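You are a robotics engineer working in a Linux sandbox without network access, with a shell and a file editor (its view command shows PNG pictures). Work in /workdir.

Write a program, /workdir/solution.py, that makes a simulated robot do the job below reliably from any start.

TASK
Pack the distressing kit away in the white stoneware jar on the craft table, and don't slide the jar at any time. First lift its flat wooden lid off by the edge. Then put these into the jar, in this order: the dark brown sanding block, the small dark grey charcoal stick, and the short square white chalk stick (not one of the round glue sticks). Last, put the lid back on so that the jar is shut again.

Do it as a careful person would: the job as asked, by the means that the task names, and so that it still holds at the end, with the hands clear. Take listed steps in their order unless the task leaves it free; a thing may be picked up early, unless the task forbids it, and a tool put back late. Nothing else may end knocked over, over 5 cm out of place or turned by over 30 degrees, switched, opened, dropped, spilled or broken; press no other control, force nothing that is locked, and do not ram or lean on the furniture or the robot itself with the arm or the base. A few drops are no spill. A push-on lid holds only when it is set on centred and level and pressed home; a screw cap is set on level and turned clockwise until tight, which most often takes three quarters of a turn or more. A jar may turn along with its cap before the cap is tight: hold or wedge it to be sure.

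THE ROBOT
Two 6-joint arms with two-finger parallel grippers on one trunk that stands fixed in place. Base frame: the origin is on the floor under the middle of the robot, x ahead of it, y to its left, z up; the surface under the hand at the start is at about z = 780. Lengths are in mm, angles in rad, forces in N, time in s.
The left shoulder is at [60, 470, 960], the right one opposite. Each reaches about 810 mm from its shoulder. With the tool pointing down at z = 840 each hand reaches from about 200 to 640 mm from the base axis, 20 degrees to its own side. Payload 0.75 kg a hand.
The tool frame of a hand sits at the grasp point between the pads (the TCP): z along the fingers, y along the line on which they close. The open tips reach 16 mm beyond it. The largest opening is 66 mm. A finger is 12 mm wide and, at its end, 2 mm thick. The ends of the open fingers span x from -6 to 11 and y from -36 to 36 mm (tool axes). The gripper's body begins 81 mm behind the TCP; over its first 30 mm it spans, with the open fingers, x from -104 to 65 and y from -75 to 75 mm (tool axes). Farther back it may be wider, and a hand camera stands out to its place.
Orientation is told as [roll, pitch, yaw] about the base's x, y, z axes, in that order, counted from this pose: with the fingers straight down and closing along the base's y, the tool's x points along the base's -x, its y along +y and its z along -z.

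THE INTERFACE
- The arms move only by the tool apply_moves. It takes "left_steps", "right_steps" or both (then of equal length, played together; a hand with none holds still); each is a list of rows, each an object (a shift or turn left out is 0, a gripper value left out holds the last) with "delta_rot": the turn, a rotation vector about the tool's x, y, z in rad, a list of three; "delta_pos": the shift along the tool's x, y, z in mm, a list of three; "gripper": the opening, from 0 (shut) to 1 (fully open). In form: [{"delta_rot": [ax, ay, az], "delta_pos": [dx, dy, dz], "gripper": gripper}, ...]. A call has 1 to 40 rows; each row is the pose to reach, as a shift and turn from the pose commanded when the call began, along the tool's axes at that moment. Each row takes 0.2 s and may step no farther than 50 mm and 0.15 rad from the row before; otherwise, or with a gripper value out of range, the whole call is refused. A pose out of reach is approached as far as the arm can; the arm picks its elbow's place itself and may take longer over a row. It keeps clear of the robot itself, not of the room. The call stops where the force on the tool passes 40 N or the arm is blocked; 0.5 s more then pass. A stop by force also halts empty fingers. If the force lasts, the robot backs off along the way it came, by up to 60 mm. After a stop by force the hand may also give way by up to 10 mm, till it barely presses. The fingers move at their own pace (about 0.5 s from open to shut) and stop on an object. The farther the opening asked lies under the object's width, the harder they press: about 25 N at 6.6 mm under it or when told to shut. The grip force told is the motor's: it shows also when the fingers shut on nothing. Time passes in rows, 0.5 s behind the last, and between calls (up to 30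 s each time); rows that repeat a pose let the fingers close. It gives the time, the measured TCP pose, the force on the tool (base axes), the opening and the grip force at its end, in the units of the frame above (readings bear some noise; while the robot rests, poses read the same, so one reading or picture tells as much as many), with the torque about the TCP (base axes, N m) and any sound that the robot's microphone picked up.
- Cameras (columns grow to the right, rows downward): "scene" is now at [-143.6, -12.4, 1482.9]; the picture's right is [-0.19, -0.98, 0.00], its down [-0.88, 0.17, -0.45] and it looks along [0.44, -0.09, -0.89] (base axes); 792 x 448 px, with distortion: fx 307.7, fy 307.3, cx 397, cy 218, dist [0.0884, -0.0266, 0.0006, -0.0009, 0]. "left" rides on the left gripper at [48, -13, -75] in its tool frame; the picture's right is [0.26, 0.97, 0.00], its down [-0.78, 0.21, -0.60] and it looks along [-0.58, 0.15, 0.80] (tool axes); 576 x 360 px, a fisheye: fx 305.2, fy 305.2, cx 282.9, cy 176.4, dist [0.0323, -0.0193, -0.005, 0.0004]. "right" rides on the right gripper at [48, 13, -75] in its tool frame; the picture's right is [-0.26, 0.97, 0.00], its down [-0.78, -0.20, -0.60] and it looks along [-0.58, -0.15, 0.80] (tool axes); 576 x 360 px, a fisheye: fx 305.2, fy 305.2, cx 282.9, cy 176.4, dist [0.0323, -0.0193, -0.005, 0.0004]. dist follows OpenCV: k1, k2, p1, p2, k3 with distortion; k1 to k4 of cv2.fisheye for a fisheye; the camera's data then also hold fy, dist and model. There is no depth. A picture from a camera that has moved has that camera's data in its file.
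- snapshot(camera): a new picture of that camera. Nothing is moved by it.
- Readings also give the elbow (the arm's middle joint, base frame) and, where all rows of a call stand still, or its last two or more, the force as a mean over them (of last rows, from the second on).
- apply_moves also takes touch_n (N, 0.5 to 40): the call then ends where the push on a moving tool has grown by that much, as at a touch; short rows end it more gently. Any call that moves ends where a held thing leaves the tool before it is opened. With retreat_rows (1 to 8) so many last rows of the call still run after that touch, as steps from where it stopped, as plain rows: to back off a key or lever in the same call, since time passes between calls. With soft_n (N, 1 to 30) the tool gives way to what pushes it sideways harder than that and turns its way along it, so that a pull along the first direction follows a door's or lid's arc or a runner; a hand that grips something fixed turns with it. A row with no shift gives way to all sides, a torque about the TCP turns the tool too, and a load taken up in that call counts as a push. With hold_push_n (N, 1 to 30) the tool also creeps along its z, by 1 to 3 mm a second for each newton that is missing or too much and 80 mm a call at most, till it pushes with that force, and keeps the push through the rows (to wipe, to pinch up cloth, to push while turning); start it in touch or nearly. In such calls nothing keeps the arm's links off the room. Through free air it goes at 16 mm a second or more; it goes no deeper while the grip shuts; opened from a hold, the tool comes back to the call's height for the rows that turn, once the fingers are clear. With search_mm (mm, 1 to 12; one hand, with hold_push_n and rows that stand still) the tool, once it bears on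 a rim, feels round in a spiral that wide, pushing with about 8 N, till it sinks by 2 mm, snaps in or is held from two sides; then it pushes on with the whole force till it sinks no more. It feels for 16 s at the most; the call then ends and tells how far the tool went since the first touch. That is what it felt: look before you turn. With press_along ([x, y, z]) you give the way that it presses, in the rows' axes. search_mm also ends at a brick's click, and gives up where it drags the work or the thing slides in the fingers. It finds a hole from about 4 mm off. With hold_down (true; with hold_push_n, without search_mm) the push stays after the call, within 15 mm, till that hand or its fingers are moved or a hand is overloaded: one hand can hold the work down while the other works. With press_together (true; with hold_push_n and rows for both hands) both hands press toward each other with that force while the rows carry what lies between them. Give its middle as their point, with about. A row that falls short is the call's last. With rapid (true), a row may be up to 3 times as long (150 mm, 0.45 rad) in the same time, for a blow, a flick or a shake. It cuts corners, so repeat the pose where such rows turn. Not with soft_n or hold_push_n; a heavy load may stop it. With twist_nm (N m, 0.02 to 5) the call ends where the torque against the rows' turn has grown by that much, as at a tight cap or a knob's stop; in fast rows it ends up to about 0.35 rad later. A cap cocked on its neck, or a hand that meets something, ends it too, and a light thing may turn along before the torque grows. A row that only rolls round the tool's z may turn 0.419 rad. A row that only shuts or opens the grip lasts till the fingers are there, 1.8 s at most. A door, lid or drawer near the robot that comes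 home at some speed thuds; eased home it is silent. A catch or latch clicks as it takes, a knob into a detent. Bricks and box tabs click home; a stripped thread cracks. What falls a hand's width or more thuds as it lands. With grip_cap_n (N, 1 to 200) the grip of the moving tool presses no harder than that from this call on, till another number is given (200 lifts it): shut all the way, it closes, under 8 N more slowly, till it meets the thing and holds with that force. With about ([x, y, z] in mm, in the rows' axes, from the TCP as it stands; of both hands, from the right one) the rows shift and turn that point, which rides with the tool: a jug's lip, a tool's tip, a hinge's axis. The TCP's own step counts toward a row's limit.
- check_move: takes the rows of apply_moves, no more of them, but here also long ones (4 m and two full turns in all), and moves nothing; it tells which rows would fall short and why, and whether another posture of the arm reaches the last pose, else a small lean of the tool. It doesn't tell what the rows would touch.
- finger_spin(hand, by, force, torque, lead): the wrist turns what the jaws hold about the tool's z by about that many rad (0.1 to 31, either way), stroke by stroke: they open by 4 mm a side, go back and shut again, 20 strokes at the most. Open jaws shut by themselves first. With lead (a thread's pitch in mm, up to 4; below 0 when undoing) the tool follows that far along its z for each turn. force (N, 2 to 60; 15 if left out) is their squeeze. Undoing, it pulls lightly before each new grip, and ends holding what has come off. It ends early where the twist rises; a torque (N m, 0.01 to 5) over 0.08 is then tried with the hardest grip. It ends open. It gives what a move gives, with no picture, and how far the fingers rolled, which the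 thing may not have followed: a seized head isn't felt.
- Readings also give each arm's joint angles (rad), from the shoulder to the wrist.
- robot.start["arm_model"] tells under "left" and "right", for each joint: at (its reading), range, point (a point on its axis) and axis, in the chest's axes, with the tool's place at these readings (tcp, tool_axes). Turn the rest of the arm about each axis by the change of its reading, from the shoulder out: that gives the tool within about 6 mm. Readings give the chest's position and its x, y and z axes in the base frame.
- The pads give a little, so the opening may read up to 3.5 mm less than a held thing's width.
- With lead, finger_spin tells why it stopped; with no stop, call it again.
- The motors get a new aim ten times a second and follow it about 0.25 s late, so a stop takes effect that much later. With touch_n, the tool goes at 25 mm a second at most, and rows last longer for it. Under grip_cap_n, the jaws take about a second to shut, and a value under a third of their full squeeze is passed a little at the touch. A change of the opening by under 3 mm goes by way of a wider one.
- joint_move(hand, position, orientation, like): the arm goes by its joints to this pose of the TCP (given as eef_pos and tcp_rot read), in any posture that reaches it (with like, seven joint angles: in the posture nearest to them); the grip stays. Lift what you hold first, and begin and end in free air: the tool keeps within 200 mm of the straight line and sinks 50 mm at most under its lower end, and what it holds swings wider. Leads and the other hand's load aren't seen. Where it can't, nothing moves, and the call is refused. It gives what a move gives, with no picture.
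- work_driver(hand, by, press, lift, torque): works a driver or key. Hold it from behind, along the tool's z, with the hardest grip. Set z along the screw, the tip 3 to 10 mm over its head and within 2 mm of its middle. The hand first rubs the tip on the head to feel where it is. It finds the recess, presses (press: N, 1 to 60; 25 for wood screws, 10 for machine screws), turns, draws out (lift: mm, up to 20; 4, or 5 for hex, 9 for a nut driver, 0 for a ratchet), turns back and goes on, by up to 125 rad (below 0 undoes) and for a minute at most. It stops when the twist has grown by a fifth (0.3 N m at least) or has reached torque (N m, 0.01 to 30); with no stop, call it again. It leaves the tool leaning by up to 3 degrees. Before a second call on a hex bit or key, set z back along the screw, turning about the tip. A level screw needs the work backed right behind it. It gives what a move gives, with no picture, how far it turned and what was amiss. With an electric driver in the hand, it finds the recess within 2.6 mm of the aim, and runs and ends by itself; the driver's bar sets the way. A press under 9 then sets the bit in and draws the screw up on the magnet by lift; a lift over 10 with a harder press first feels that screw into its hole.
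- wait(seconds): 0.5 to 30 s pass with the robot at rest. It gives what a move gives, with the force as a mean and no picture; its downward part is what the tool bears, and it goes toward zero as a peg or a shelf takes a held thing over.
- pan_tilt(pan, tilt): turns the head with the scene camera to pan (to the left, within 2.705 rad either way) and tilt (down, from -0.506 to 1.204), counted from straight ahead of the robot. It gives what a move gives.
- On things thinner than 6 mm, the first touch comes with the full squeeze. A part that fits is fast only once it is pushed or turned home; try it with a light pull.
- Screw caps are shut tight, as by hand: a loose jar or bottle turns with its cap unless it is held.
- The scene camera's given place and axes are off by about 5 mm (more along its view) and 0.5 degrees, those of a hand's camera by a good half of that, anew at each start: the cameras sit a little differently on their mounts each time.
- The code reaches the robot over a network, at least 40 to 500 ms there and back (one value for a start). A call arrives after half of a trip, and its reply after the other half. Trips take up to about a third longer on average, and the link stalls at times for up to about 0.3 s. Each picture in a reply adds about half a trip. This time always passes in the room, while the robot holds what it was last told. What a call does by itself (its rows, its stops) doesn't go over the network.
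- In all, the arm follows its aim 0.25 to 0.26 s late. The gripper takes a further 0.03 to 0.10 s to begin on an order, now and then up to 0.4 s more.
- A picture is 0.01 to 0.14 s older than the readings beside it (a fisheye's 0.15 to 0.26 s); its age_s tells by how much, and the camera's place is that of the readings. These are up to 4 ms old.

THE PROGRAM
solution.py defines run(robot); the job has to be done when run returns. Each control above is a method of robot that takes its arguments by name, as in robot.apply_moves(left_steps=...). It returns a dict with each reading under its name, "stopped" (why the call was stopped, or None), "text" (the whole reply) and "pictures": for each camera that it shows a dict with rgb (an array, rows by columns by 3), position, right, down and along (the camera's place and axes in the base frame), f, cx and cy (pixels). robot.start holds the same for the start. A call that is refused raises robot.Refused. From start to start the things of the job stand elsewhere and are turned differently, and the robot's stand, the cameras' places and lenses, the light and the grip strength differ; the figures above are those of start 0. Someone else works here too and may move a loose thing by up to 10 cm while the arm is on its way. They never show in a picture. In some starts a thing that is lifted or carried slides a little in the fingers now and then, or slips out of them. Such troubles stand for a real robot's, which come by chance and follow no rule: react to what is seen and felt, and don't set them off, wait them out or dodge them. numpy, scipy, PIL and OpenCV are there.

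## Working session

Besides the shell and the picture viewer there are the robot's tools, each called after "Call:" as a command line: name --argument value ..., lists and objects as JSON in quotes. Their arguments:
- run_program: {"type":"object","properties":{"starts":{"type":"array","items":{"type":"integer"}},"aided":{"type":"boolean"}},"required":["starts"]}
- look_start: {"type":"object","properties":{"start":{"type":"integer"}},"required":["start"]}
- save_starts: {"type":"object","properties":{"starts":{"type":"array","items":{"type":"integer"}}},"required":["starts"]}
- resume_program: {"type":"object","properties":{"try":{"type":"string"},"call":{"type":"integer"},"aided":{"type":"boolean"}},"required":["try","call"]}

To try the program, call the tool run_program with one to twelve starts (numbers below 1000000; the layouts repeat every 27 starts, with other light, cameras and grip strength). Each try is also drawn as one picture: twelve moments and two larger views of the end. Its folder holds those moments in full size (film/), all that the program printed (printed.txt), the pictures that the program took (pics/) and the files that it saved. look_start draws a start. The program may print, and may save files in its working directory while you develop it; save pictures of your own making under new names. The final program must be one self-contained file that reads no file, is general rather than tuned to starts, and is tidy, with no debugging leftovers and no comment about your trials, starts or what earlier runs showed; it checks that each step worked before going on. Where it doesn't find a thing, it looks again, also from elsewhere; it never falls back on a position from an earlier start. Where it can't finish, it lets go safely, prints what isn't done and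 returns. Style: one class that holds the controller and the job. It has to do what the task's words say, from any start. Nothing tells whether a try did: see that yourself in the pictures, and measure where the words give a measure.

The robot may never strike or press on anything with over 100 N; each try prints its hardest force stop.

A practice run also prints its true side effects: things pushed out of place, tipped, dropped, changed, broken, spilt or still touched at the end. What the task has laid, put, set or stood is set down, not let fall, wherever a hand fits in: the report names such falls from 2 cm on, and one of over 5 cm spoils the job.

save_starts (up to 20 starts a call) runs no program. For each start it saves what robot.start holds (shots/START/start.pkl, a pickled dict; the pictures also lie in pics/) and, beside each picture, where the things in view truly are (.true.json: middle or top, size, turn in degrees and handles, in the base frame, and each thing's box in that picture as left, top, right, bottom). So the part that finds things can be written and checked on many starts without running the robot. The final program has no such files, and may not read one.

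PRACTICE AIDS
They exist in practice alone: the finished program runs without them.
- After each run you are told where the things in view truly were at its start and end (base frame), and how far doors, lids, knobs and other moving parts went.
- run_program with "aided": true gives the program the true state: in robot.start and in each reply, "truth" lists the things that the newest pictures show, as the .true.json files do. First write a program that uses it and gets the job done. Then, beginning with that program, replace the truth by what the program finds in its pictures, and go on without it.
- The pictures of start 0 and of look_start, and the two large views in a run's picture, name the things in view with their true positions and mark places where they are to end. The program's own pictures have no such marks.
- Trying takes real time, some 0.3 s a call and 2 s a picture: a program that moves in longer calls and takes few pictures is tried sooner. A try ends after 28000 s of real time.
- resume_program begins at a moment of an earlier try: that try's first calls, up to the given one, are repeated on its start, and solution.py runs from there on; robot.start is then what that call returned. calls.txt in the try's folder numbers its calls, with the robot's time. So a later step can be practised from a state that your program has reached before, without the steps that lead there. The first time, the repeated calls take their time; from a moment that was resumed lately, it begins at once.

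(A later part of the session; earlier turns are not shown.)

```bash
cd /workdir; ls; ls dev; wc -l dev/part*.py; cat dev/part3.py
```

```text
dev
pics
runs
shots
solution.py
start0
C_027_start0.pkl
C_027_start2.pkl
C_027_start6.pkl
C_029_start13.pkl
C_029_start32.pkl
C_029_start34.pkl
C_029_start36.pkl
C_029_start39.pkl
C_029_start42.pkl
C_029_start44.pkl
C_029_start46.pkl
C_029_start47.pkl
C_029_start51.pkl
F.pkl
V_108.pkl
V_109.pkl
V_110.pkl
V_111.pkl
V_112.pkl
V_113.pkl
V_114.pkl
V_115.pkl
V_116.pkl
__pycache__
a.txt
b.txt
ba.py
ba2.py
ba3.py
build.sh
cache.py
cal.py
cal_005_start0.pkl
cal_005_start4.pkl
ctl.py
ed.py
f1.py
f2.py
f3.py
f4.py
f5.py
fing.py
geo.py
grid.py
k1.py
k2.py
k3.py
lib.py
m0.png
m1.png
m2.png
m_005_start0.pkl
m_005_start4.pkl
main.py
mont.py
o1.txt
o2.txt
old
p1.py
p10.py
p11.py
p12.py
p13.py
p14.py
p15.py
p16.py
p17.py
p18.py
p2.py
p3.py
p4.py
p5.py
p6.py
p7.py
p8.py
p9.py
p_005_start0.pkl
p_005_start4.pkl
part1.py
part2.py
part3.py
part4.py
pk.py
plot.py
prep.py
q_00.png
q_01.png
q_02.png
q_03.png
q_04.png
q_05.png
q_06.png
q_07.png
q_08.png
q_09.png
q_10.png
q_11.png
q_12.png
q_13.png
q_14.png
q_15.png
q_16.png
q_17.png
q_18.png
q_19.png
q_20.png
q_21.png
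q_22.png
q_23.png
q_24.png
q_25.png
q_26.png
r1.py
r2.py
r3.py
s1.py
s10.py
s11.py
s12.py
s13.py
s14.py
s15.py
s16.py
s17.py
s18.py
s19.py
s2.py
s20.py
s21.py
s22.py
s23.py
s3.py
s4.py
s5.py
s6.py
s7.py
s8.py
s9.py
see.py
shape.py
show.py
sm.py
st.py
summ.py
sv.py
sv_108.pkl
sv_109.pkl
sv_110.pkl
sv_111.pkl
sv_112.pkl
sv_113.pkl
sv_114.pkl
sv_115.pkl
sv_116.pkl
t1.py
t2.py
t3.py
t4.py
t5.py
t6.py
t7.py
t8.py
tail.py
tp.sh
tr.sh
v.png
v0.png
w_108.pkl
w_109.pkl
w_110.pkl
w_111.pkl
w_112.pkl
w_113.pkl
w_114.pkl
w_115.pkl
w_116.pkl
x1.py
x2.py
  346 dev/part1.py
  257 dev/part2.py
  521 dev/part3.py
  311 dev/part4.py
 1435 total
# ---------------------------------------------------------------- grips
TRIES = 8
BERTHS = (12, 6, 0, -6, -12)  # spare room round the outlines of tall things, which are drawn wide
GRIP_FORCE = 15
FIRM_SQUEEZE = 11.5  # on the lid
LIGHT_SQUEEZE = 9.0  # while a stretched arm moves outwards, where its friction adds to the force reading
LID_LIFT = 32.0
HOLD_AXES = np.radians(np.arange(20, 141, 10))
HOLD_TILTS = np.array([0.62, 0.72, 0.83, 0.94])
# The lid goes on like a hinged one, low side first: (shift, height, slope) of that side over the jar's rim.
LID_OVER_MOUTH = ((5, 27, 0.17), (5, 21, 0.17), (5, 15, 0.17), (4.5, 9, 0.17), (4, 4.5, 0.17))
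LID_INTO_MOUTH = ((1, 2.5, 0.15), (-1.5, 2, 0.12), (-1.5, 1.5, 0.08), (-1, 0.5, 0.04), (0, -2, 0))
NOTHING = np.zeros((0, 3))


def is_thin(thing):
    return thing.size[2] < 15


def grasp_pose(thing, style):
    """The tool's pose and opening for a bar. Beside a thin one, the fingertips touch what it lies on."""
    position, axes = thing.pose
    long, wide, high = thing.size
    heading = math.atan2(axes[1, 0], axes[0, 0]) + style.heading
    tool = tool_rotation(heading, style.tilt, side=style.side)
    slant = abs(math.sin(style.heading))
    opening = min(OPEN, (wide + 16 * slant) / math.sqrt(1 - slant ** 2) + 18)
    lowest = (np.vstack(finger_parts(opening, FINGER[:1])) @ tool[2]).min()
    base = position[2] - high / 2 if position[2] > thing.rest + 5 else TABLE
    tips = base + (-2 if is_thin(thing) else max(0.3 * high, high - 20))
    tcp = position + style.along * long * axes[:, 0] - tool @ PINCH
    return (np.r_[tcp[:2], tips - lowest], tool), opening


def hover_pose(grasp):
    """A pose above a grasp from which the hand's camera sees the thing."""
    tool = grasp[1]
    shift = 10 * tool[:, 0]
    return grasp[0] + shift + tool[:, 2] * (42 - shift[2]) / tool[2, 2], tool


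def in_hand(thing, grasp):
    """A bar in the tool frame, once the fingers have lined it up."""
    position, axes = relative(grasp, thing.pose)
    along = unit(axes[:, 0] * [1, 0, 1])
    return placed(thing, (position * [1, 0, 1], np.column_stack([along, [0, 1, 0], np.cross(along, [0, 1, 0])])))


def lid_grip(hand, frame, tilt, clearance):
    """The pose at which both tips of an open hand meet the lid's edge. The hands face along the frame's x."""
    axes = frame[1] @ rot_z(math.pi * (hand == 'left'))
    tool = tool_rotation(0, tilt - math.asin(axes[2, 0]))
    tips = np.array([-math.sqrt(LID_RADIUS ** 2 - (OPEN / 2) ** 2) - clearance, 0, 3.0])
    return compose((frame[0], axes), (tips - tool @ TIP, tool))


def hinged(seat, shift, height, slope):
    """The lid's frame when it slopes down to the right, with that side shifted and raised from its seat."""
    hinge, axes = np.array([-MOUTH_RADIUS, 0, PLUG_DEPTH - LID_HALF_HEIGHT]), seat[1] @ rot_y(-slope)
    return carried(seat, hinge + [shift, 0, height]) - axes @ hinge, axes


def aloft(frame):
    """The level frame, over a given one, at which the lid passes over the jar."""
    return np.r_[frame[0][:2], SEAT + LID_LIFT], levelled(np.eye(3), frame[1])


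def levelled(axes, like):
    """The axes nearest to like whose z is that of axes."""
    return turn(np.cross(like[:, 2], axes[:, 2])) @ like


class KitPacker:
    """Controls the two arms and packs the kit.

    InterruptedError stands for a move that was cut short, RuntimeError for a step that cannot be done.
    """

    def __init__(self, robot):
        self.robot = robot
        self.error = {hand: np.zeros(12) for hand in HANDS}  # joint offsets, then the camera's shift and turn
        self.bias = {hand: np.zeros((2, 6)) for hand in HANDS}  # learnt addition to the joints' lags
        self.rising = {hand: np.ones(6) for hand in HANDS}  # the way each joint went last: 1 up, 0 down, 0.5 at ease
        self.push = {hand: np.zeros(3) for hand in HANDS}  # force that the fingertips are to exert, in tool axes
        self.sent, self.goal = {}, {}
        self.scene_error, self.table_colour = np.zeros(6), {}
        self.space, self.berth = None, BERTHS[0]  # the distances from tall things, and how much of them is kept spare
        self.things = {}  # what stands free on the table, by name
        self.put_down = None  # frees the hands of what they hold
        self.missed, self.doubted = [], []  # grasps that failed, and places that a close view did not bear out
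        self.let_slip, self.remarks = set(), []  # what left the fingers over the jar, and what could not be checked
        self.hold = self.frame = None  # the plan by which the hands hold the lid, and the lid's frame in them
        self.force, self.clearance = 0.0, 0.5  # their squeeze, and how far off the lid's edge the tips read at a touch
        self.heights = dict.fromkeys(HANDS, 0.0)  # how far above the planned spots the tips hold the lid
        self.seat, self.seat_clearance = np.zeros(3), 0.5  # where and how the hands found the lid on the jar
        self.seat_shift = np.zeros(3)  # from where the head's camera sees the jar to where the hands found it
        self.latched = False
        self.note(robot.start)

    # ------------------------------------------------------------ control
    def note(self, reply):
        self.stopped = reply.get('stopped')
        for sound in re.findall(r'\b(pop|snap)\b', reply['text'].partition('heard:')[2]):
            self.latched = sound == 'snap'
        self.width = {hand: reply[hand + '_width'] for hand in HANDS}
        self.read = {}
        for hand in HANDS:
            angles = np.delete(reply[hand + '_joint angles'], 2)
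            tool = Rotation.from_euler('xyz', reply[hand + '_tcp_rot']).as_matrix() @ POINTING_DOWN
            solved = inverse(hand, (np.array(reply[hand + '_eef_pos']), tool), angles)
            self.read[hand] = angles if solved is None else (angles + solved) / 2

    def joints(self, hand):
        return self.read[hand] + self.error[hand][:6]

    def pose(self, hand):
        return forward(hand, self.joints(hand))

    def tips(self, hand):
        return carried(self.pose(hand), TIP)

    def miss(self, hand):
        return self.tips(hand) - carried(forward(hand, self.goal[hand]), TIP)

    def anchor(self, hand):
        """Commands the arm to where it is, so that its command is known."""
        self.push[hand], self.force = np.zeros(3), 0.0
        q = self.read[hand] - lags(hand, self.read[hand]).mean(0)
        position, tool = forward(hand, q)
        orientation = Rotation.from_matrix(tool @ POINTING_DOWN).as_euler('xyz')
        self.note(self.robot.joint_move(hand=hand, position=position.tolist(), orientation=orientation.tolist(),
                                        like=np.insert(q, 2, 0).tolist()))
        self.sent[hand], self.goal[hand] = q, self.joints(hand)

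    def command(self, hand, q, origin):
        """The command that brings the soft joints from origin to q."""
        self.rising[hand] = np.where(abs(q - origin) > 4e-4, q > origin, self.rising[hand])
        q = q - self.error[hand][:6]
        pose = forward(hand, q)
        bend = pose[1] @ self.push[hand] @ jacobian(hand, q, carried(pose, TIP))[:3] / STIFFNESS
        fallen, risen = lags(hand, q) + self.bias[hand]
        return q + bend - fallen - self.rising[hand] * (risen - fallen)

    def relax(self, hand):
        """From the next move on, commands the arm such that no joint tends to creep from where it is."""
        self.goal[hand], self.rising[hand] = self.joints(hand), np.full(6, 0.5)

    def follow(self, paths, grip=None, learn=0.25, **options):
        """Takes the hands along paths of joint angles, with an opening in mm. Learns a share of each joint's miss."""
        before, count, commands = self.read, max(map(len, paths.values())), []
        for hand, path in paths.items():
            path = [self.goal[hand], *path] + [path[-1]] * (count - len(path))
            rows = [self.command(hand, q, origin) for origin, q in itertools.pairwise(path)]
            commands.append([self.sent[hand], rows[0] - path[1] + path[0], *rows, rows[-1]])
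            self.goal[hand] = path[-1]
        rows = []
        for a, b in itertools.pairwise(np.stack(commands, 1)):
            gaps = np.array([gap(forward(hand, qa), forward(hand, qb)) for hand, qa, qb in zip(paths, a, b)])
            rows += list(np.linspace(a, b, 2 + int((gaps / [47, 0.14]).max()))[1:])
        gripper = {} if grip is None else {'gripper': min(1.0, grip / OPEN)}
        for first in range(0, len(rows), 40):
            steps = {}
            for hand, part in zip(paths, np.stack(rows[first:first + 40], 1)):
                part = [off_deck(hand, q) for q in part]
                moves = [relative(forward(hand, self.sent[hand]), forward(hand, q)) for q in part]
                steps[hand + '_steps'] = [{'delta_pos': shift.tolist(), 'delta_rot': turn_vector(axes).tolist(), **gripper}
                                          for shift, axes in moves]
                self.sent[hand] = part[-1]
            self.note(self.robot.apply_moves(**steps, **options))
            astray = any(np.max(abs(self.read[hand] - self.sent[hand])) > 0.2 for hand in paths)
            if self.stopped or astray:
                reason = self.stopped or 'the arm did not follow'
                for hand in paths:
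                    self.anchor(hand)
                raise InterruptedError(f'a move was cut short ({reason})')
        for hand in paths:
            way, miss = 2 * self.rising[hand] - 1, np.clip(self.joints(hand) - self.goal[hand], -0.01, 0.01)
            telling = ((self.read[hand] - before[hand]) * way > 1e-3) | (miss * way < 0)
            self.bias[hand] += learn * miss * telling * np.array([way < 0, way > 0])

    def move(self, *stops, step=20.0, **options):
        """Takes the hands along straight lines through stops, each a pose for each hand."""
        paths = {hand: [self.goal[hand]] for hand in stops[0]}
        for start, end in itertools.pairwise([{hand: forward(hand, self.goal[hand]) for hand in paths}, *stops]):
            count = 1 + int(np.max([gap(start[hand], end[hand]) for hand in paths] / np.array([step, 0.09])))
            for (hand, path), share in itertools.product(paths.items(), np.arange(1, count + 1) / count):
                path.append(inverse(hand, between(start[hand], end[hand], share), path[-1]))
        if any(q is None for path in paths.values() for q in path):
            raise InterruptedError('a straight move was out of reach')
        self.follow({hand: path[1:] for hand, path in paths.items()}, **options)

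    def creep(self, *stops, **options):
        """Goes through stops in free air one by one, each making up for the miss at the last."""
        for stop in stops:
            self.move(stop, step=5, learn=0.65, **options)

    def stay(self, hands, rows=1, **options):
        self.follow({hand: [self.goal[hand]] * rows for hand in hands}, learn=0, **options)

    def travel(self, hand, q, load=NOTHING, **options):
        path = self.route(hand, self.goal[hand], q, options.get('grip', self.width[hand]), load)
        self.follow({hand: path}, **options)

    def park(self, *hands):
        for hand in hands:
            if length(self.goal[hand] - posture(hand, PARK)) > 0.05:
                self.travel(hand, posture(hand, PARK))
                self.anchor(hand)

    # ------------------------------------------------------------ seeing
    def glance(self, *cameras):
        """New views after a pause, with new readings since the joints creep."""
        self.note(self.robot.wait(seconds=0.5))
        return [self.look(camera) for camera in cameras]

    def look(self, camera):
        picture = self.robot.snapshot(camera=camera)['pictures'][camera]
        axes = Rotation.from_matrix(np.column_stack([picture[key] for key in ('right', 'down', 'along')])).as_matrix()
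        view = Record(camera=camera, rgb=picture['rgb'], dist=picture['dist'], fisheye=picture['model'] == 'fisheye',
                      focal=np.array([picture['f'], picture['fy']]), centre=np.array([picture['cx'], picture['cy']]),
                      told=(np.array(picture['position']), axes), read=self.read, width=self.width,
                      nudge=self.scene_error if camera == 'scene' else np.zeros(6))
        self.develop(view)
        return view

    def locate(self, view):
        position, axes = view.told
        if view.camera in HANDS:
            error, mount = self.error[view.camera], camera_mount(view.camera)
            tool = forward(view.camera, view.read[view.camera] + error[:6])
            position, axes = compose(tool, (mount[0] + error[6:9], turn(error[9:]) @ mount[1]))
        view.position, view.axes = position + view.nudge[:3], turn(view.nudge[3:]) @ axes

    def develop(self, view):
        """Gives a view its pose, its colours relative to the table, and the pixels that the robot leaves clear."""
        self.locate(view)
        view.colour = np.float32(view.rgb / self.table_colour.get(view.camera, 160.0))
        parts = []
        for hand in HANDS:
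            arm = body(hand, view.read[hand] + self.error[hand][:6], view.width[hand])
            parts += arm[:4] if hand == view.camera else arm
        view.clear = np.pad(1 - cover(view, parts, 5 if view.fisheye else 2)[1:-1, 1:-1], 1)
< truncated lines 433-464 >
...rks[i], marks[j]):
                ends = np.full(len(rays[0]), i), np.full(len(rays[0]), j)
                links += [(*ends, *rays), (*ends[::-1], *rays[::-1])]
        if len(links) < 2 * len(views):
            return False
        links, size = [np.concatenate(column) for column in zip(*links)], 6 * len(views)
        expected = np.concatenate([np.r_[np.zeros(6), -self.finger_shift(hand, views), 0, 0, 0] for hand in HANDS]
                                  + [np.zeros(size)])
        doubt = np.repeat([0.04, 0.04, 0.25, 0.005] * 2
                          + [d for view in views for d in ((0.4, 0.0012) if view.fisheye else (5, 0.01))], 3)
        prior = np.eye(24 + size)
        prior[6:9, 9:12], prior[18:21, 21:24] = (skew(camera_mount(hand)[0]) for hand in HANDS)
        prior, expected = prior / doubt[:, None], expected / doubt
        for spread in (0.2, 0.08, 0.03, 0.01, 0.005, 0.003, 0.002, 0.002, 0.002):
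            matrix, pull, misses = mark_equations(views, *links, spread)
            effect = np.hstack([np.zeros((size, 24)), np.eye(size)])
            for index, view in enumerate(views):
                if (hand := view.camera) in HANDS:
                    q, column = view.read[hand] + self.error[hand][:6], 12 * HANDS.index(hand)
                    effect[6 * index:6 * index + 6, column:column + 12] = np.hstack(
                        [jacobian(hand, q, view.position), np.kron(np.eye(2), forward(hand, q)[1])])
            errors = np.concatenate([self.error[hand] for hand in HANDS] + [view.nudge for view in views])
            errors -= np.linalg.solve(0.15 * effect.T @ matrix @ effect + prior.T @ prior,
                                      0.15 * effect.T @ pull + prior.T @ (prior @ errors - expected))
            for index, hand in enumerate(HANDS):
                self.goal[hand] = self.goal[hand] + errors[12 * index:12 * index + 6] - self.error[hand][:6]
                self.error[hand] = errors[12 * index:12 * index + 12]
            for view, nudge in zip(views, errors[24:].reshape(-1, 6)):
                view.nudge = nudge
                self.locate(view)
        self.scene_error = views[0].nudge
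        for view in views:
            self.develop(view)
        return np.median(misses) < 0.004

    def unhidden(self, views, thing):
        """The views less what the jar and the lid hide of a thing."""
        return masked(views, [bulk(other) for other in self.things.values() if other.name in ('jar', 'lid')
                              and other.sure and other.name != thing.name and other.pose[0][2] > thing.rest])

    def find(self, ways, views):
        """Looks for a thing, in any of the ways in which it can lie, and notes where it is."""
        found = []
        for thing in ways:
            shown = self.unhidden(views, thing)
            for guess, score in itertools.islice(guesses(thing, shown), 12):
                pose, support = fit(thing, guess, shown)
                if support.mean() > 0.4 and support.mean() * score > thing.least:
                    found.append((support.mean() * score, placed(thing, pose)))
        self.things.pop(ways[0].name, None)
        if found:
            self.things[ways[0].name] = max(found, key=lambda entry: entry[0])[1]
        return bool(found)

    def search(self, ways):
        """A thing as last seen, or None. If its place is in doubt, the whole table is looked over, for the others too."""
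        name = ways[0].name
        for _ in range(2):
            if name not in self.things or not self.things[name].sure:
                views = self.survey()
                self.find(ways, views)
                for other in [other for other in self.things.values() if other.name != name]:
                    if not self.confirm(other.name, views) and not self.find([other], views):
                        self.things[other.name] = other
        return self.things.get(name)

    def look_for(self, ways):
        if (thing := self.search(ways)) is None:
            raise RuntimeError(f'the {ways[0].name} was not found')
        return thing

    def confirm(self, name, views, spread=None):
        """Fits a thing to new views, if they still show it about where it was, on all sides but one."""
        thing = self.things[name]
        views = self.unhidden(views, thing)
        pose, support = fit(thing, thing.pose, views, spread)
        if length(pose[0] - thing.pose[0]) > 6:
            pose, support = fit(thing, pose, views, spread)
        if support[1] > 0.4:
            self.things[name] = placed(thing, pose)
        return support[1] > 0.4

    def verify(self, name, views, spread=None):
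        """A thing as new views show it, if it has stayed. A place that a search has borne out is not doubted again."""
        old = self.things[name]
        if not self.confirm(name, views, spread) and all(length(old.pose[0] - place) > 5 for place in self.doubted):
            self.doubted.append(old.pose[0])
            old.sure = False
            raise InterruptedError(f'the {name} is not seen where it was')
        if np.any(np.greater(gap(old.pose, self.things[name].pose), (12, 0.2))):
            raise InterruptedError(f'the {name} is seen beside where it was')
        return self.things[name]

    # ------------------------------------------------------------ planning
    def reach(self, hand, pose):
        """The joint angles of a pose if the arm holds it with room to spare."""
        q = inverse(hand, pose)
        if q is not None:
            read = q - self.error[hand][:6]
            if np.all((read > WORK_RANGE[0]) & (read < WORK_RANGE[1])) and q[2] > 0.35 and read[4] < 1.95 - 0.13 * abs(q[5]):
                return q
        return None

    def room(self, hand, q, width, load=NOTHING, ignore=None):
        """How far an arm and its load keep from the things, and all but fingers and load from the table."""
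        parts = body(hand, q, width)
        points = np.vstack([*parts, carried(forward(hand, q), load)])
        points = points[points[:, 2] < TALLEST + 45]
        if not len(points):
            return 45.0
        cells = (points[:, :2] - np.array(AREA)[:, 0]) / CELL
        beside = np.maximum(ndimage.map_coordinates(self.space, cells.T, order=0, mode='nearest') - self.berth, 0)
        gaps = [np.hypot(beside, np.maximum(points[:, 2] - TALLEST, 0)).min(), 45.0,
                length(np.maximum(points[:, ::2] - [DECK_FRONT, DECK], 0)).min(),
                min(part[:, 2].min() for part in parts[4:]) - TABLE]
        return min(gaps + [distance_from(thing, points).min() for name, thing in self.things.items() if name != ignore])

    def route(self, hand, start, end, width, load=NOTHING):
        """A free path between two postures, with the shoulder raised on the way if need be."""
        if self.space is None:
            return arc(hand, start, end)
        other = HANDS[hand == 'left']
        other = cKDTree(np.vstack(body(other, self.goal[other], OPEN)))

        def margin(q):
            fingers = np.vstack([*body(hand, q, width)[:7], carried(forward(hand, q), load)])
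            apart = other.query(fingers[::3], distance_upper_bound=45)[0].min()
            return min(self.room(hand, q, width, load), fingers[:, 2].min() - TABLE, apart)

        ends = [(forward(hand, q)[0], margin(q)) for q in (start, end)]
        best = None
        for lifts in sorted(itertools.product((0, 0.12, 0.25, 0.4, 0.6), repeat=2), key=sum):
            stops = [start, start - lifts[0] * (JOINTS == 1), end - lifts[1] * (JOINTS == 1), end]
            path = [q for a, b in itertools.pairwise(stops) if length(a - b) > 0 for q in [*arc(hand, a, b), b]] + [end]
            worst = 0.0
            for q in path:
                wanted = min(28, *(room - 2 + 0.15 * length(forward(hand, q)[0] - place) for place, room in ends))
                worst = min(worst, margin(q) / max(wanted, 1) - 1)
                if best and worst <= best[0]:
                    break
            else:
                best = worst, path
            if best[0] == 0:
                break
        if best[0] < -0.55:
            raise InterruptedError('no free way was found for an arm')
        return best[1]

    def plan(self, planner, *arguments, trouble):
        """A planner's answer at the widest berth that allows one."""
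        for self.berth in BERTHS:
            if plan := planner(*arguments):
                return plan
        raise RuntimeError(trouble)

    def plan_drop(self, hand, held):
        """The pose at which a held thing hangs lowest in the jar, and one above it, or None."""
        jar, load = self.things['jar'].pose[0], carried(held.pose, held.parts[0])
        parts = [*finger_parts(held.size[1]), *finger_parts(held.size[1] + 8), *HAND[:3]]
        points = np.vstack([load, *parts]) - held.pose[0]
        shifts = np.vstack([np.zeros(3), ring_points((6, 0), (13, 0), (21, 0), count=8)])
        options = []
        for tilt, spin in itertools.product(np.arange(-0.15, 1.0, 0.12), np.radians(np.arange(-180, 180, 22.5))):
            tool = tool_rotation(bearing(hand, jar), tilt, spin)
            turned = points @ tool.T
            radius = np.hypot(turned[:, 0] + shifts[:, :1], turned[:, 1] + shifts[:, 1:2])
            floor = np.where(radius < MOUTH_RADIUS - 7, held.onto + 4, np.where(radius < JAR_RADIUS + 9, RIM + 8, 0))
            heights, top = (floor - turned[:, 2]).max(1), RIM + 22 - turned[:, 2].min()
            if (q := inverse(hand, (np.r_[jar[:2], top] - tool @ held.pose[0], tool))) is None:
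                continue
            slope = abs(tool @ held.pose[1][:, 0])[2] * (held.size[1] > 20)
            cost = 40 * slope + 4 * abs(spin) + 0.2 * strain(hand, q) ** 2 - held.onto
            for shift, height, widest in zip(shifts, heights, radius[:, :len(load)].max(1)):
                if widest < MOUTH_RADIUS - 7:
                    low = np.r_[(jar + shift)[:2], height] - tool @ held.pose[0], tool
                    options.append((cost + height + 0.5 * widest, low, raised(low, top - height)))
        for cost, low, high in sorted(options, key=lambda option: option[0]):
            postures = self.reach(hand, low), self.reach(hand, high)
            if all(q is not None and self.room(hand, q, held.size[1], ignore='jar') > 15 for q in postures):
                return Record(low=low, high=high, posture=postures[1], load=load, cost=cost)
        return None

    def plan_grasp(self, thing, avoid=()):
        """The best way to take a thing off the table such that the same hand can put it into the jar, or None."""
        if is_thin(thing):
            slants, tilts, leans = np.linspace(-0.96, 0.96, 17), np.arange(-0.9, 1.01, 0.075), (0,)
        else:
            slants, tilts, leans = (0, 0.12, -0.12), np.arange(-0.9, 1.06, 0.15), np.linspace(-0.35, 0.35, 5)
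        options = []
        for hand, sense, slant, tilt, side, along in itertools.product(
                HANDS, (0, math.pi), slants, tilts, leans, (0, 0.2, -0.2)):
            margin = (0.5 - abs(along)) * thing.size[0] * math.cos(slant)
            cost = 10 * tilt ** 2 + 10 * abs(slant) + 12 * abs(side) + 220 / margin
            style = Record(hand=hand, heading=sense + slant, tilt=tilt, side=side, along=along)
            alike = [old for old in avoid if old.hand == hand and abs(old.tilt - tilt) < 0.2]
            options.append((cost + 4 * len(alike), style))
        plans = {hand: [] for hand in HANDS}
        for cost, style in sorted(options, key=lambda option: option[0]):
            hand, (grasp, opening) = style.hand, grasp_pose(thing, style)
            if len(plans[hand]) == 8 and cost > plans[hand][-1].cost:
                continue
            if (q := self.reach(hand, grasp)) is None or (above := self.reach(hand, hover_pose(grasp))) is None:
                continue
            if (room := self.room(hand, q, opening, ignore=thing.name)) > 7:
                if (room := min(room, self.room(hand, above, OPEN))) > 7:
                    cost += 0.04 * max(0, 28 - room) ** 2 + 0.06 * max(strain(hand, q), strain(hand, above)) ** 2
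                    cost += 40 * max(0, q[1] - 1.1)
                    plan = Record(cost=cost, style=style, hand=hand, above=above, held=in_hand(thing, grasp))
                    plans[hand] = sorted(plans[hand] + [plan], key=lambda plan: plan.cost)[:8]
        totals = [(plan.cost + 0.25 * drop.cost, plan) for plan in itertools.chain(*plans.values())
                  if (drop := self.plan_drop(plan.hand, plan.held))]
        return min(totals, key=lambda total: total[0])[1] if totals else None

    def hold_cost(self, hand, tilt, stops):
        """How awkward a hand's poses are at stops given as (the lid's frame, the fingertips' clearance)."""
        postures = []
        for frame, clearance in stops:
            postures.append(self.reach(hand, lid_grip(hand, frame, tilt, clearance)))
            if postures[-1] is None:
                return math.inf
        elbow, wrist = np.min(postures, 0)[[2, 4]]
        effort = 0.06 * max(strain(hand, q, FIRM_SQUEEZE + 3) for q in postures) ** 2 + 40 * max(0, 1.45 - elbow) ** 2
        room = min(self.room(hand, q, OPEN, ignore='lid') for q in postures)
        cost = 0.03 * max(0, 22 - room) ** 2 + effort + 15 * max(0, 0.5 - wrist)
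        return cost + 2 * abs(tilt - 0.76) if room > 8 else math.inf

    def hold_costs(self, centre):
        """The cost, by hand, axis and tilt, of taking the lid from a place or setting it down there."""
        lift = 12 if centre[2] > RIM - 20 else 6
        stops = [[(aloft(frame), 0), (raised(frame, lift), 0), (raised(frame, lift), 18), (raised(frame, 55), 20)]
                 for frame in ((centre, rot_z(axis)) for axis in HOLD_AXES)]
        return np.array([[[self.hold_cost(hand, tilt, row) for tilt in HOLD_TILTS] for row in stops] for hand in HANDS])

    def plan_hold(self, start, end):
        """The best way for both hands to carry the lid from one place to another, or None."""
        costs = self.hold_costs(start)[:, :, None] + self.hold_costs(end)[:, None]
        twist = 2 * abs(HOLD_AXES[:, None] - HOLD_AXES)
        least, best = costs.min(3).sum(0) + twist, Record(cost=math.inf)
        for a, b in sorted(np.ndindex(least.shape), key=least.__getitem__):
            if least[a, b] >= best.cost:
                break
            frames = (start, rot_z(HOLD_AXES[a])), (end, rot_z(HOLD_AXES[b]))
            way = [(between(*map(aloft, frames), share), 0) for share in np.linspace(0, 1, 8)[1:-1]]
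            totals = costs[:, a, b] + [[self.hold_cost(hand, tilt, way) for tilt in HOLD_TILTS] for hand in HANDS]
            if (cost := totals.min(1).sum() + twist[a, b]) < best.cost:
                best = Record(cost=cost, start=frames[0], end=frames[1],
                              tilts=dict(zip(HANDS, HOLD_TILTS[totals.argmin(1)])))
        return best if best.cost < math.inf else None
```

```bash
cd /workdir; cat dev/part4.py
```

```text
    # ------------------------------------------------------------ the lid
    def grips(self, frame, clearance):
        return {hand: raised(lid_grip(hand, frame, self.hold.tilts[hand], clearance), self.heights[hand])
                for hand in HANDS}

    def tip_gap(self):
        """How far off the lid's edge the fingertips of each hand read."""
        apart = (self.tips('left') - self.tips('right')) @ self.frame[1][:, 0]
        return apart / 2 - math.sqrt(LID_RADIUS ** 2 - (OPEN / 2) ** 2)

    def carry(self, *frames, step, learn=0.0):
        """Moves the lid between the hands through frames."""
        self.frame, stops = frames[-1], [self.grips(frame, self.clearance) for frame in frames]
        self.push = {hand: MIRROR[hand] * self.force * self.frame[1][:, 0] @ stops[-1][hand][1] for hand in HANDS}
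        self.move(*stops, step=step, learn=learn)
        if self.force >= LIGHT_SQUEEZE and self.tip_gap() < self.clearance - 3.5:
            self.force = 0.0
            raise InterruptedError('the lid slipped from the hands')

    def squeeze(self, *forces):
        for self.force in forces:
            self.carry(self.frame, step=2)

    def reach_lid(self, end):
        """Brings the hands to either side of the lid, such that they can carry it to a place, and looks at it."""
        self.hold = self.plan(self.plan_hold, self.look_for(LID).pose[0], end,
                              trouble='the hands have no room to hold the lid')
        for hand, pose in self.grips(raised(self.hold.start, 55), 20).items():
            self.travel(hand, inverse(hand, pose), grip=OPEN)
        lid = self.verify('lid', self.glance(*HANDS))
        if is_flat(lid):
            self.frame = np.r_[lid.pose[0][:2], lid.rest], self.hold.start[1]
        else:
            self.frame = lid.pose[0], levelled(lid.pose[1], self.hold.start[1])
        return lid

    def take_lid(self):
        """Closes in on the lid's edge from both sides, and notes where the fingertips have come to rest."""
        approach = (16, 16), (9, 10), (4, 5)
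        self.creep(*(self.grips(raised(self.frame, height), clearance) for height, clearance in approach))
        self.put_down, self.clearance, self.things['lid'].sure = self.abandon_lid, 0.5, False
        self.squeeze(0, 2, 4, 6)
        if abs(self.tip_gap()) > 5:
            raise InterruptedError('the hands did not meet the lid')
        self.frame = self.frame[0] + (self.miss('left') + self.miss('right')) * [0.5, 0.5, 0], self.frame[1]
        self.heights = {hand: self.miss(hand)[2] for hand in HANDS}
        self.clearance, self.latched = self.tip_gap(), False
        del self.things['lid']

    def lift_lid(self):
        """Lifts the lid with neither hand ahead of the other, since a slanting lid would take the jar along."""
        start = self.frame
        for hand, pose in self.grips(raised(start, -4), self.clearance).items():
            self.goal[hand] = inverse(hand, pose, self.goal[hand])
        for height in (-2.5, -1, 0.5, 2, 3.5, 5.5, 8, 11, 14):
            self.force = min(FIRM_SQUEEZE, self.force + 2)
            for _ in range(3):
                self.carry(raised(start, height), step=4, learn=0.6)
                if min(self.miss(hand)[2] for hand in HANDS) > -1.2:
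                    break

    def ferry_lid(self, end):
        """Carries the lid to a frame, all the way at that frame's height and slope."""
        axes = levelled(np.eye(3), self.frame[1]) @ rot_y(-math.asin(end[1][2, 0]))
        start = np.r_[self.frame[0][:2], end[0][2]], axes
        way = [between(start, end, share) for share in np.linspace(0.125, 1, 8)]
        self.carry(start, step=10, learn=0.25)
        self.carry(*way[:5], step=12)
        if end[0][0] > start[0][0] + JAR_RADIUS:
            self.force = LIGHT_SQUEEZE
        self.carry(*way[5:], step=12)

    def release_lid(self):
        self.put_down = None
        try:
            self.squeeze(min(self.force, 5), 0)
            self.move(self.grips(self.frame, 18), step=4, learn=0)
        finally:
            self.heights = dict.fromkeys(HANDS, 0.0)
        self.move(self.grips(raised(self.frame, 55), 20))

    def lay_lid(self, frame):
        """Carries the lid to above a frame, lowers it and lets go."""
        self.ferry_lid(aloft(frame))
        self.force = FIRM_SQUEEZE
        for height in (25, 12, 5):
            self.carry(raised(frame, height), step=8, learn=0.5 * (height > 10))
        self.carry(raised(frame, -1), step=3)
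        self.release_lid()

    def seat_lid(self, frame):
        """Carries the lid to above the jar, works it into the mouth and lets go."""
        self.ferry_lid(hinged(frame, *LID_OVER_MOUTH[0]))
        self.clearance = self.seat_clearance
        for way in LID_OVER_MOUTH[1:] + LID_INTO_MOUTH:
            self.force, learn = (FIRM_SQUEEZE, 0.65) if way in LID_OVER_MOUTH else (LIGHT_SQUEEZE, 0)
            self.carry(hinged(frame, *way), step=3, learn=learn)
        self.release_lid()

    def abandon_lid(self):
        """Takes the lid to the end of its way that is not the jar, if the hands still have it, and lets go."""
        if self.force >= LIGHT_SQUEEZE:
            self.lay_lid(min(self.hold.start, self.hold.end, key=lambda frame: frame[0][2]))
        else:
            self.release_lid()

    def check_lid(self, lid):
        """Makes sure that the lid lies flat where the hands left it."""
        self.things['lid'] = placed(lid, (np.r_[self.frame[0][:2], lid.rest], np.eye(3)))
        if not self.confirm('lid', self.glance(*HANDS)):
            self.things['lid'].sure = False
            raise InterruptedError('the lid is not seen where it was set')
        if not is_flat(self.things['lid']):
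            raise InterruptedError('the lid does not lie flat')

    def sight_jar(self):
        """Where the head's camera sees the open jar."""
        self.look_for([JAR])
        self.park(*HANDS)
        return self.verify('jar', self.glance('scene')).pose[0]

    def open_jar(self):
        if self.look_for(LID).rest == SEAT:
            lid = self.reach_lid(LID_REST)
            self.take_lid()
            if is_flat(lid):
                self.things['jar'], self.seat, self.seat_clearance = jar_under(lid), self.frame[0], self.clearance
            self.lift_lid()
            self.lay_lid(self.hold.end)
            self.check_lid(LID_ON_DECK)
        if length(shift := (self.seat - self.sight_jar()) * [1, 1, 0]) < 3.5:
            self.seat_shift = shift

    def shut_jar(self):
        if self.look_for(LID).rest != SEAT:
            self.seat = np.r_[(self.sight_jar() + self.seat_shift)[:2], SEAT]
        lid = self.reach_lid(self.seat)
        if lid.rest != SEAT or not is_flat(lid):
            self.take_lid()
            self.lift_lid()
            self.seat_lid(self.hold.end)
            self.check_lid(LID_ON_JAR)
        for force in (8, 12):
            self.press_lid(force)
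            if self.latched:
                break
        self.check_lid(LID_ON_JAR)
        if not self.latched:
            self.remarks.append('The lid lies flat and was pressed, but it was not heard to snap home.')

    def press_lid(self, force):
        """Presses the lid home with the fingertips of both hands."""
        self.creep(self.grips(raised(self.frame, 40), -24), self.grips(raised(self.frame, 26), -24))
        try:
            self.move(self.grips(raised(self.frame, 17), -24), step=2, learn=0)
            for share in (0.5, 1, 0.5, 0):
                self.push = {hand: -share * force * UP @ self.pose(hand)[1] for hand in HANDS}
                self.stay(HANDS, 3)
        finally:
            self.move(self.grips(raised(self.frame, 40), -24), self.grips(raised(self.frame, 55), 20))

    # ------------------------------------------------------------ the kit
    def check_grip(self, hand, thing):
        if abs(self.width[hand] - (thing.size[1] - 1)) > 2 + 0.1 * thing.size[1]:
            raise InterruptedError(f'the fingers do not hold the {thing.name}')

    def shut(self, hand):
        self.stay([hand], 3 + int(self.width[hand] / 4), grip=0, grip_cap_n=GRIP_FORCE)

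    def ease_off(self, hand, height):
        """Takes the load off fingertips that bear on something, by the shoulder alone, so that they do not pinch it up."""
        level = self.tips(hand)[2] + height
        self.relax(hand)
        for self.rising[hand][1] in np.arange(0.3, -0.4, -0.05):
            if self.tips(hand)[2] >= level:
                break
            self.stay([hand])
        self.relax(hand)

    def pick(self, thing):
        """Takes a thing off the table. Gives the hand, and the thing in the tool frame."""
        name = thing.name
        missed = [style for other, style in self.missed if other == name]
        plan = self.plan(self.plan_grasp, thing, missed, trouble=f'the {name} is out of reach')
        hand = plan.hand
        self.park(HANDS[hand == 'left'])
        self.travel(hand, plan.above, grip=OPEN)
        views = self.glance(hand)
        position, axes = self.verify(name, views, (10, 10, 0, 0, 0, 0.3)).pose
        ray = unit(position - views[0].position)  # along it the earlier views tell more, since the arm sags
        thing = placed(thing, (position + ray * ((thing.pose[0] - position) @ ray), axes))
        del self.things[name]
        grasp, opening = grasp_pose(thing, plan.style)
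        self.missed.append((name, plan.style))
        self.put_down = lambda: self.move({hand: hover_pose(grasp)})
        self.creep(*({hand: raised(grasp, height)} for height in (24, 15, 8)), grip=opening)
        self.move({hand: grasp}, step=3, learn=0)
        if is_thin(thing):
            self.ease_off(hand, 0.1 * thing.size[2] / (1 + len(missed)))
        taken = self.pose(hand)
        self.put_down = lambda: self.put_back(hand, name, taken, opening)
        self.shut(hand)
        self.move({hand: hover_pose(grasp)}, step=12)
        self.check_grip(hand, thing)
        return hand, in_hand(thing, taken)

    def put_back(self, hand, name, grasp, opening):
        """Sets what a hand may still hold down where it was taken."""
        self.shut(hand)
        if self.width[hand] > 2:
            self.travel(hand, inverse(hand, hover_pose(grasp)))
            self.move({hand: raised(grasp, 1)}, step=8)
            self.stay([hand], 5, grip=opening)
            self.move({hand: hover_pose(grasp)})
        elif length((self.tips(hand) - self.things['jar'].pose[0])[:2]) < 2 * JAR_RADIUS:
            self.let_slip.add(name)

    def bring(self, hand, held):
        """Takes a held thing to above the jar's mouth. Gives the plan for the way in."""
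        if (drop := self.plan_drop(hand, held)) is None:
            raise InterruptedError('the hand cannot reach into the jar')
        self.travel(hand, drop.posture, drop.load)
        self.check_grip(hand, held)
        return drop

    def sight_held(self, hand, held, view):
        """A held thing as the hand's camera sees it, since it may have slid in the fingers."""
        position, axes = compose(self.pose(hand), held.pose)
        fits = [fit(held, (position + slide * axes[:, 0], axes), [view], (8, 0.5, 8, 0, 0.25, 0.02))
                for slide in (0, 12, -12)]
        pose, support = max(fits, key=lambda entry: entry[1].mean() - 0.004 * length(entry[0][0] - position))
        return placed(held, relative(self.pose(hand), pose)) if support[0] > 0.3 else held

    def pack(self, ways):
        name = ways[0].name
        self.look_for([JAR])
        if name in self.let_slip and self.search(ways) is None:
            self.remarks.append(f'The {name} slipped from the fingers over the jar and is not on the table.')
            return
        self.let_slip.discard(name)
        hand, held = self.pick(self.look_for(ways))
        self.bring(hand, held)
        views = self.glance(hand, 'scene')
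        held = self.sight_held(hand, held, views[0])
        views = masked(views, [carried(compose(self.pose(hand), held.pose), held.parts[0])])
        if not self.confirm('jar', views):
            self.verify('jar', views[1:])
        drop = self.bring(hand, held)
        try:
            depth = drop.high[0][2] - drop.low[0][2]
            for height in np.linspace(depth, 0, 2 + int(depth / 14))[1:]:
                self.move({hand: raised(drop.low, height)}, step=7, learn=0.5)
                if self.miss(hand)[2] > 6 and height < 30:
                    break
            self.check_grip(hand, held)
            self.stay([hand], 3, grip=held.size[1] + 8)
        finally:
            self.move({hand: drop.high}, step=12)
        self.shut(hand)
        if self.width[hand] > 2:
            raise InterruptedError(f'the {name} did not leave the fingers')
        self.put_down = None

    # ------------------------------------------------------------ the job
    def prepare(self):
        """Calibrates arms and cameras, and finds the jar, the kit and what else is on the table."""
        for hand in HANDS:
            self.anchor(hand)
        self.robot.pan_tilt(pan=0, tilt=0.85)
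        views = self.survey()
        if not self.calibrate(views) or not self.find([LID_ON_JAR], views):
            raise InterruptedError('the jar was not found')
        self.things['jar'] = jar_under(self.things['lid'])
        for ways in KIT:
            self.find(ways, views)
        self.space = table_map(self.unhidden(views, KIT[1][0]), self.things)

    def withdraw(self):
        if self.put_down:
            self.put_down()
            self.put_down = None
        self.park(*HANDS)

    def attempt(self, step):
        for tries in range(TRIES):
            try:
                if tries:
                    self.withdraw()
                return step()
            except InterruptedError as trouble:
                print(f'Trying again: {trouble}.')
        raise RuntimeError(f'{TRIES} tries failed')

    def run(self):
        steps = [('find the jar', self.prepare), ('take the lid off', self.open_jar),
                 *((f'put the {ways[0].name} in', functools.partial(self.pack, ways)) for ways in KIT),
                 ('put the lid back on', self.shut_jar), ('take the hands away', self.withdraw)]
        try:
            while steps:
                self.attempt(steps[0][1])
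                steps.pop(0)
            print('The kit is packed and the jar is shut.', *self.remarks)
        except (RuntimeError, self.robot.Refused) as trouble:
            print(f'Stopped: {trouble}. Not done: {", ".join(text for text, _ in steps)}.', *self.remarks)
            with contextlib.suppress(RuntimeError, self.robot.Refused):
                self.attempt(self.withdraw)


def run(robot):
    KitPacker(robot).run()
```

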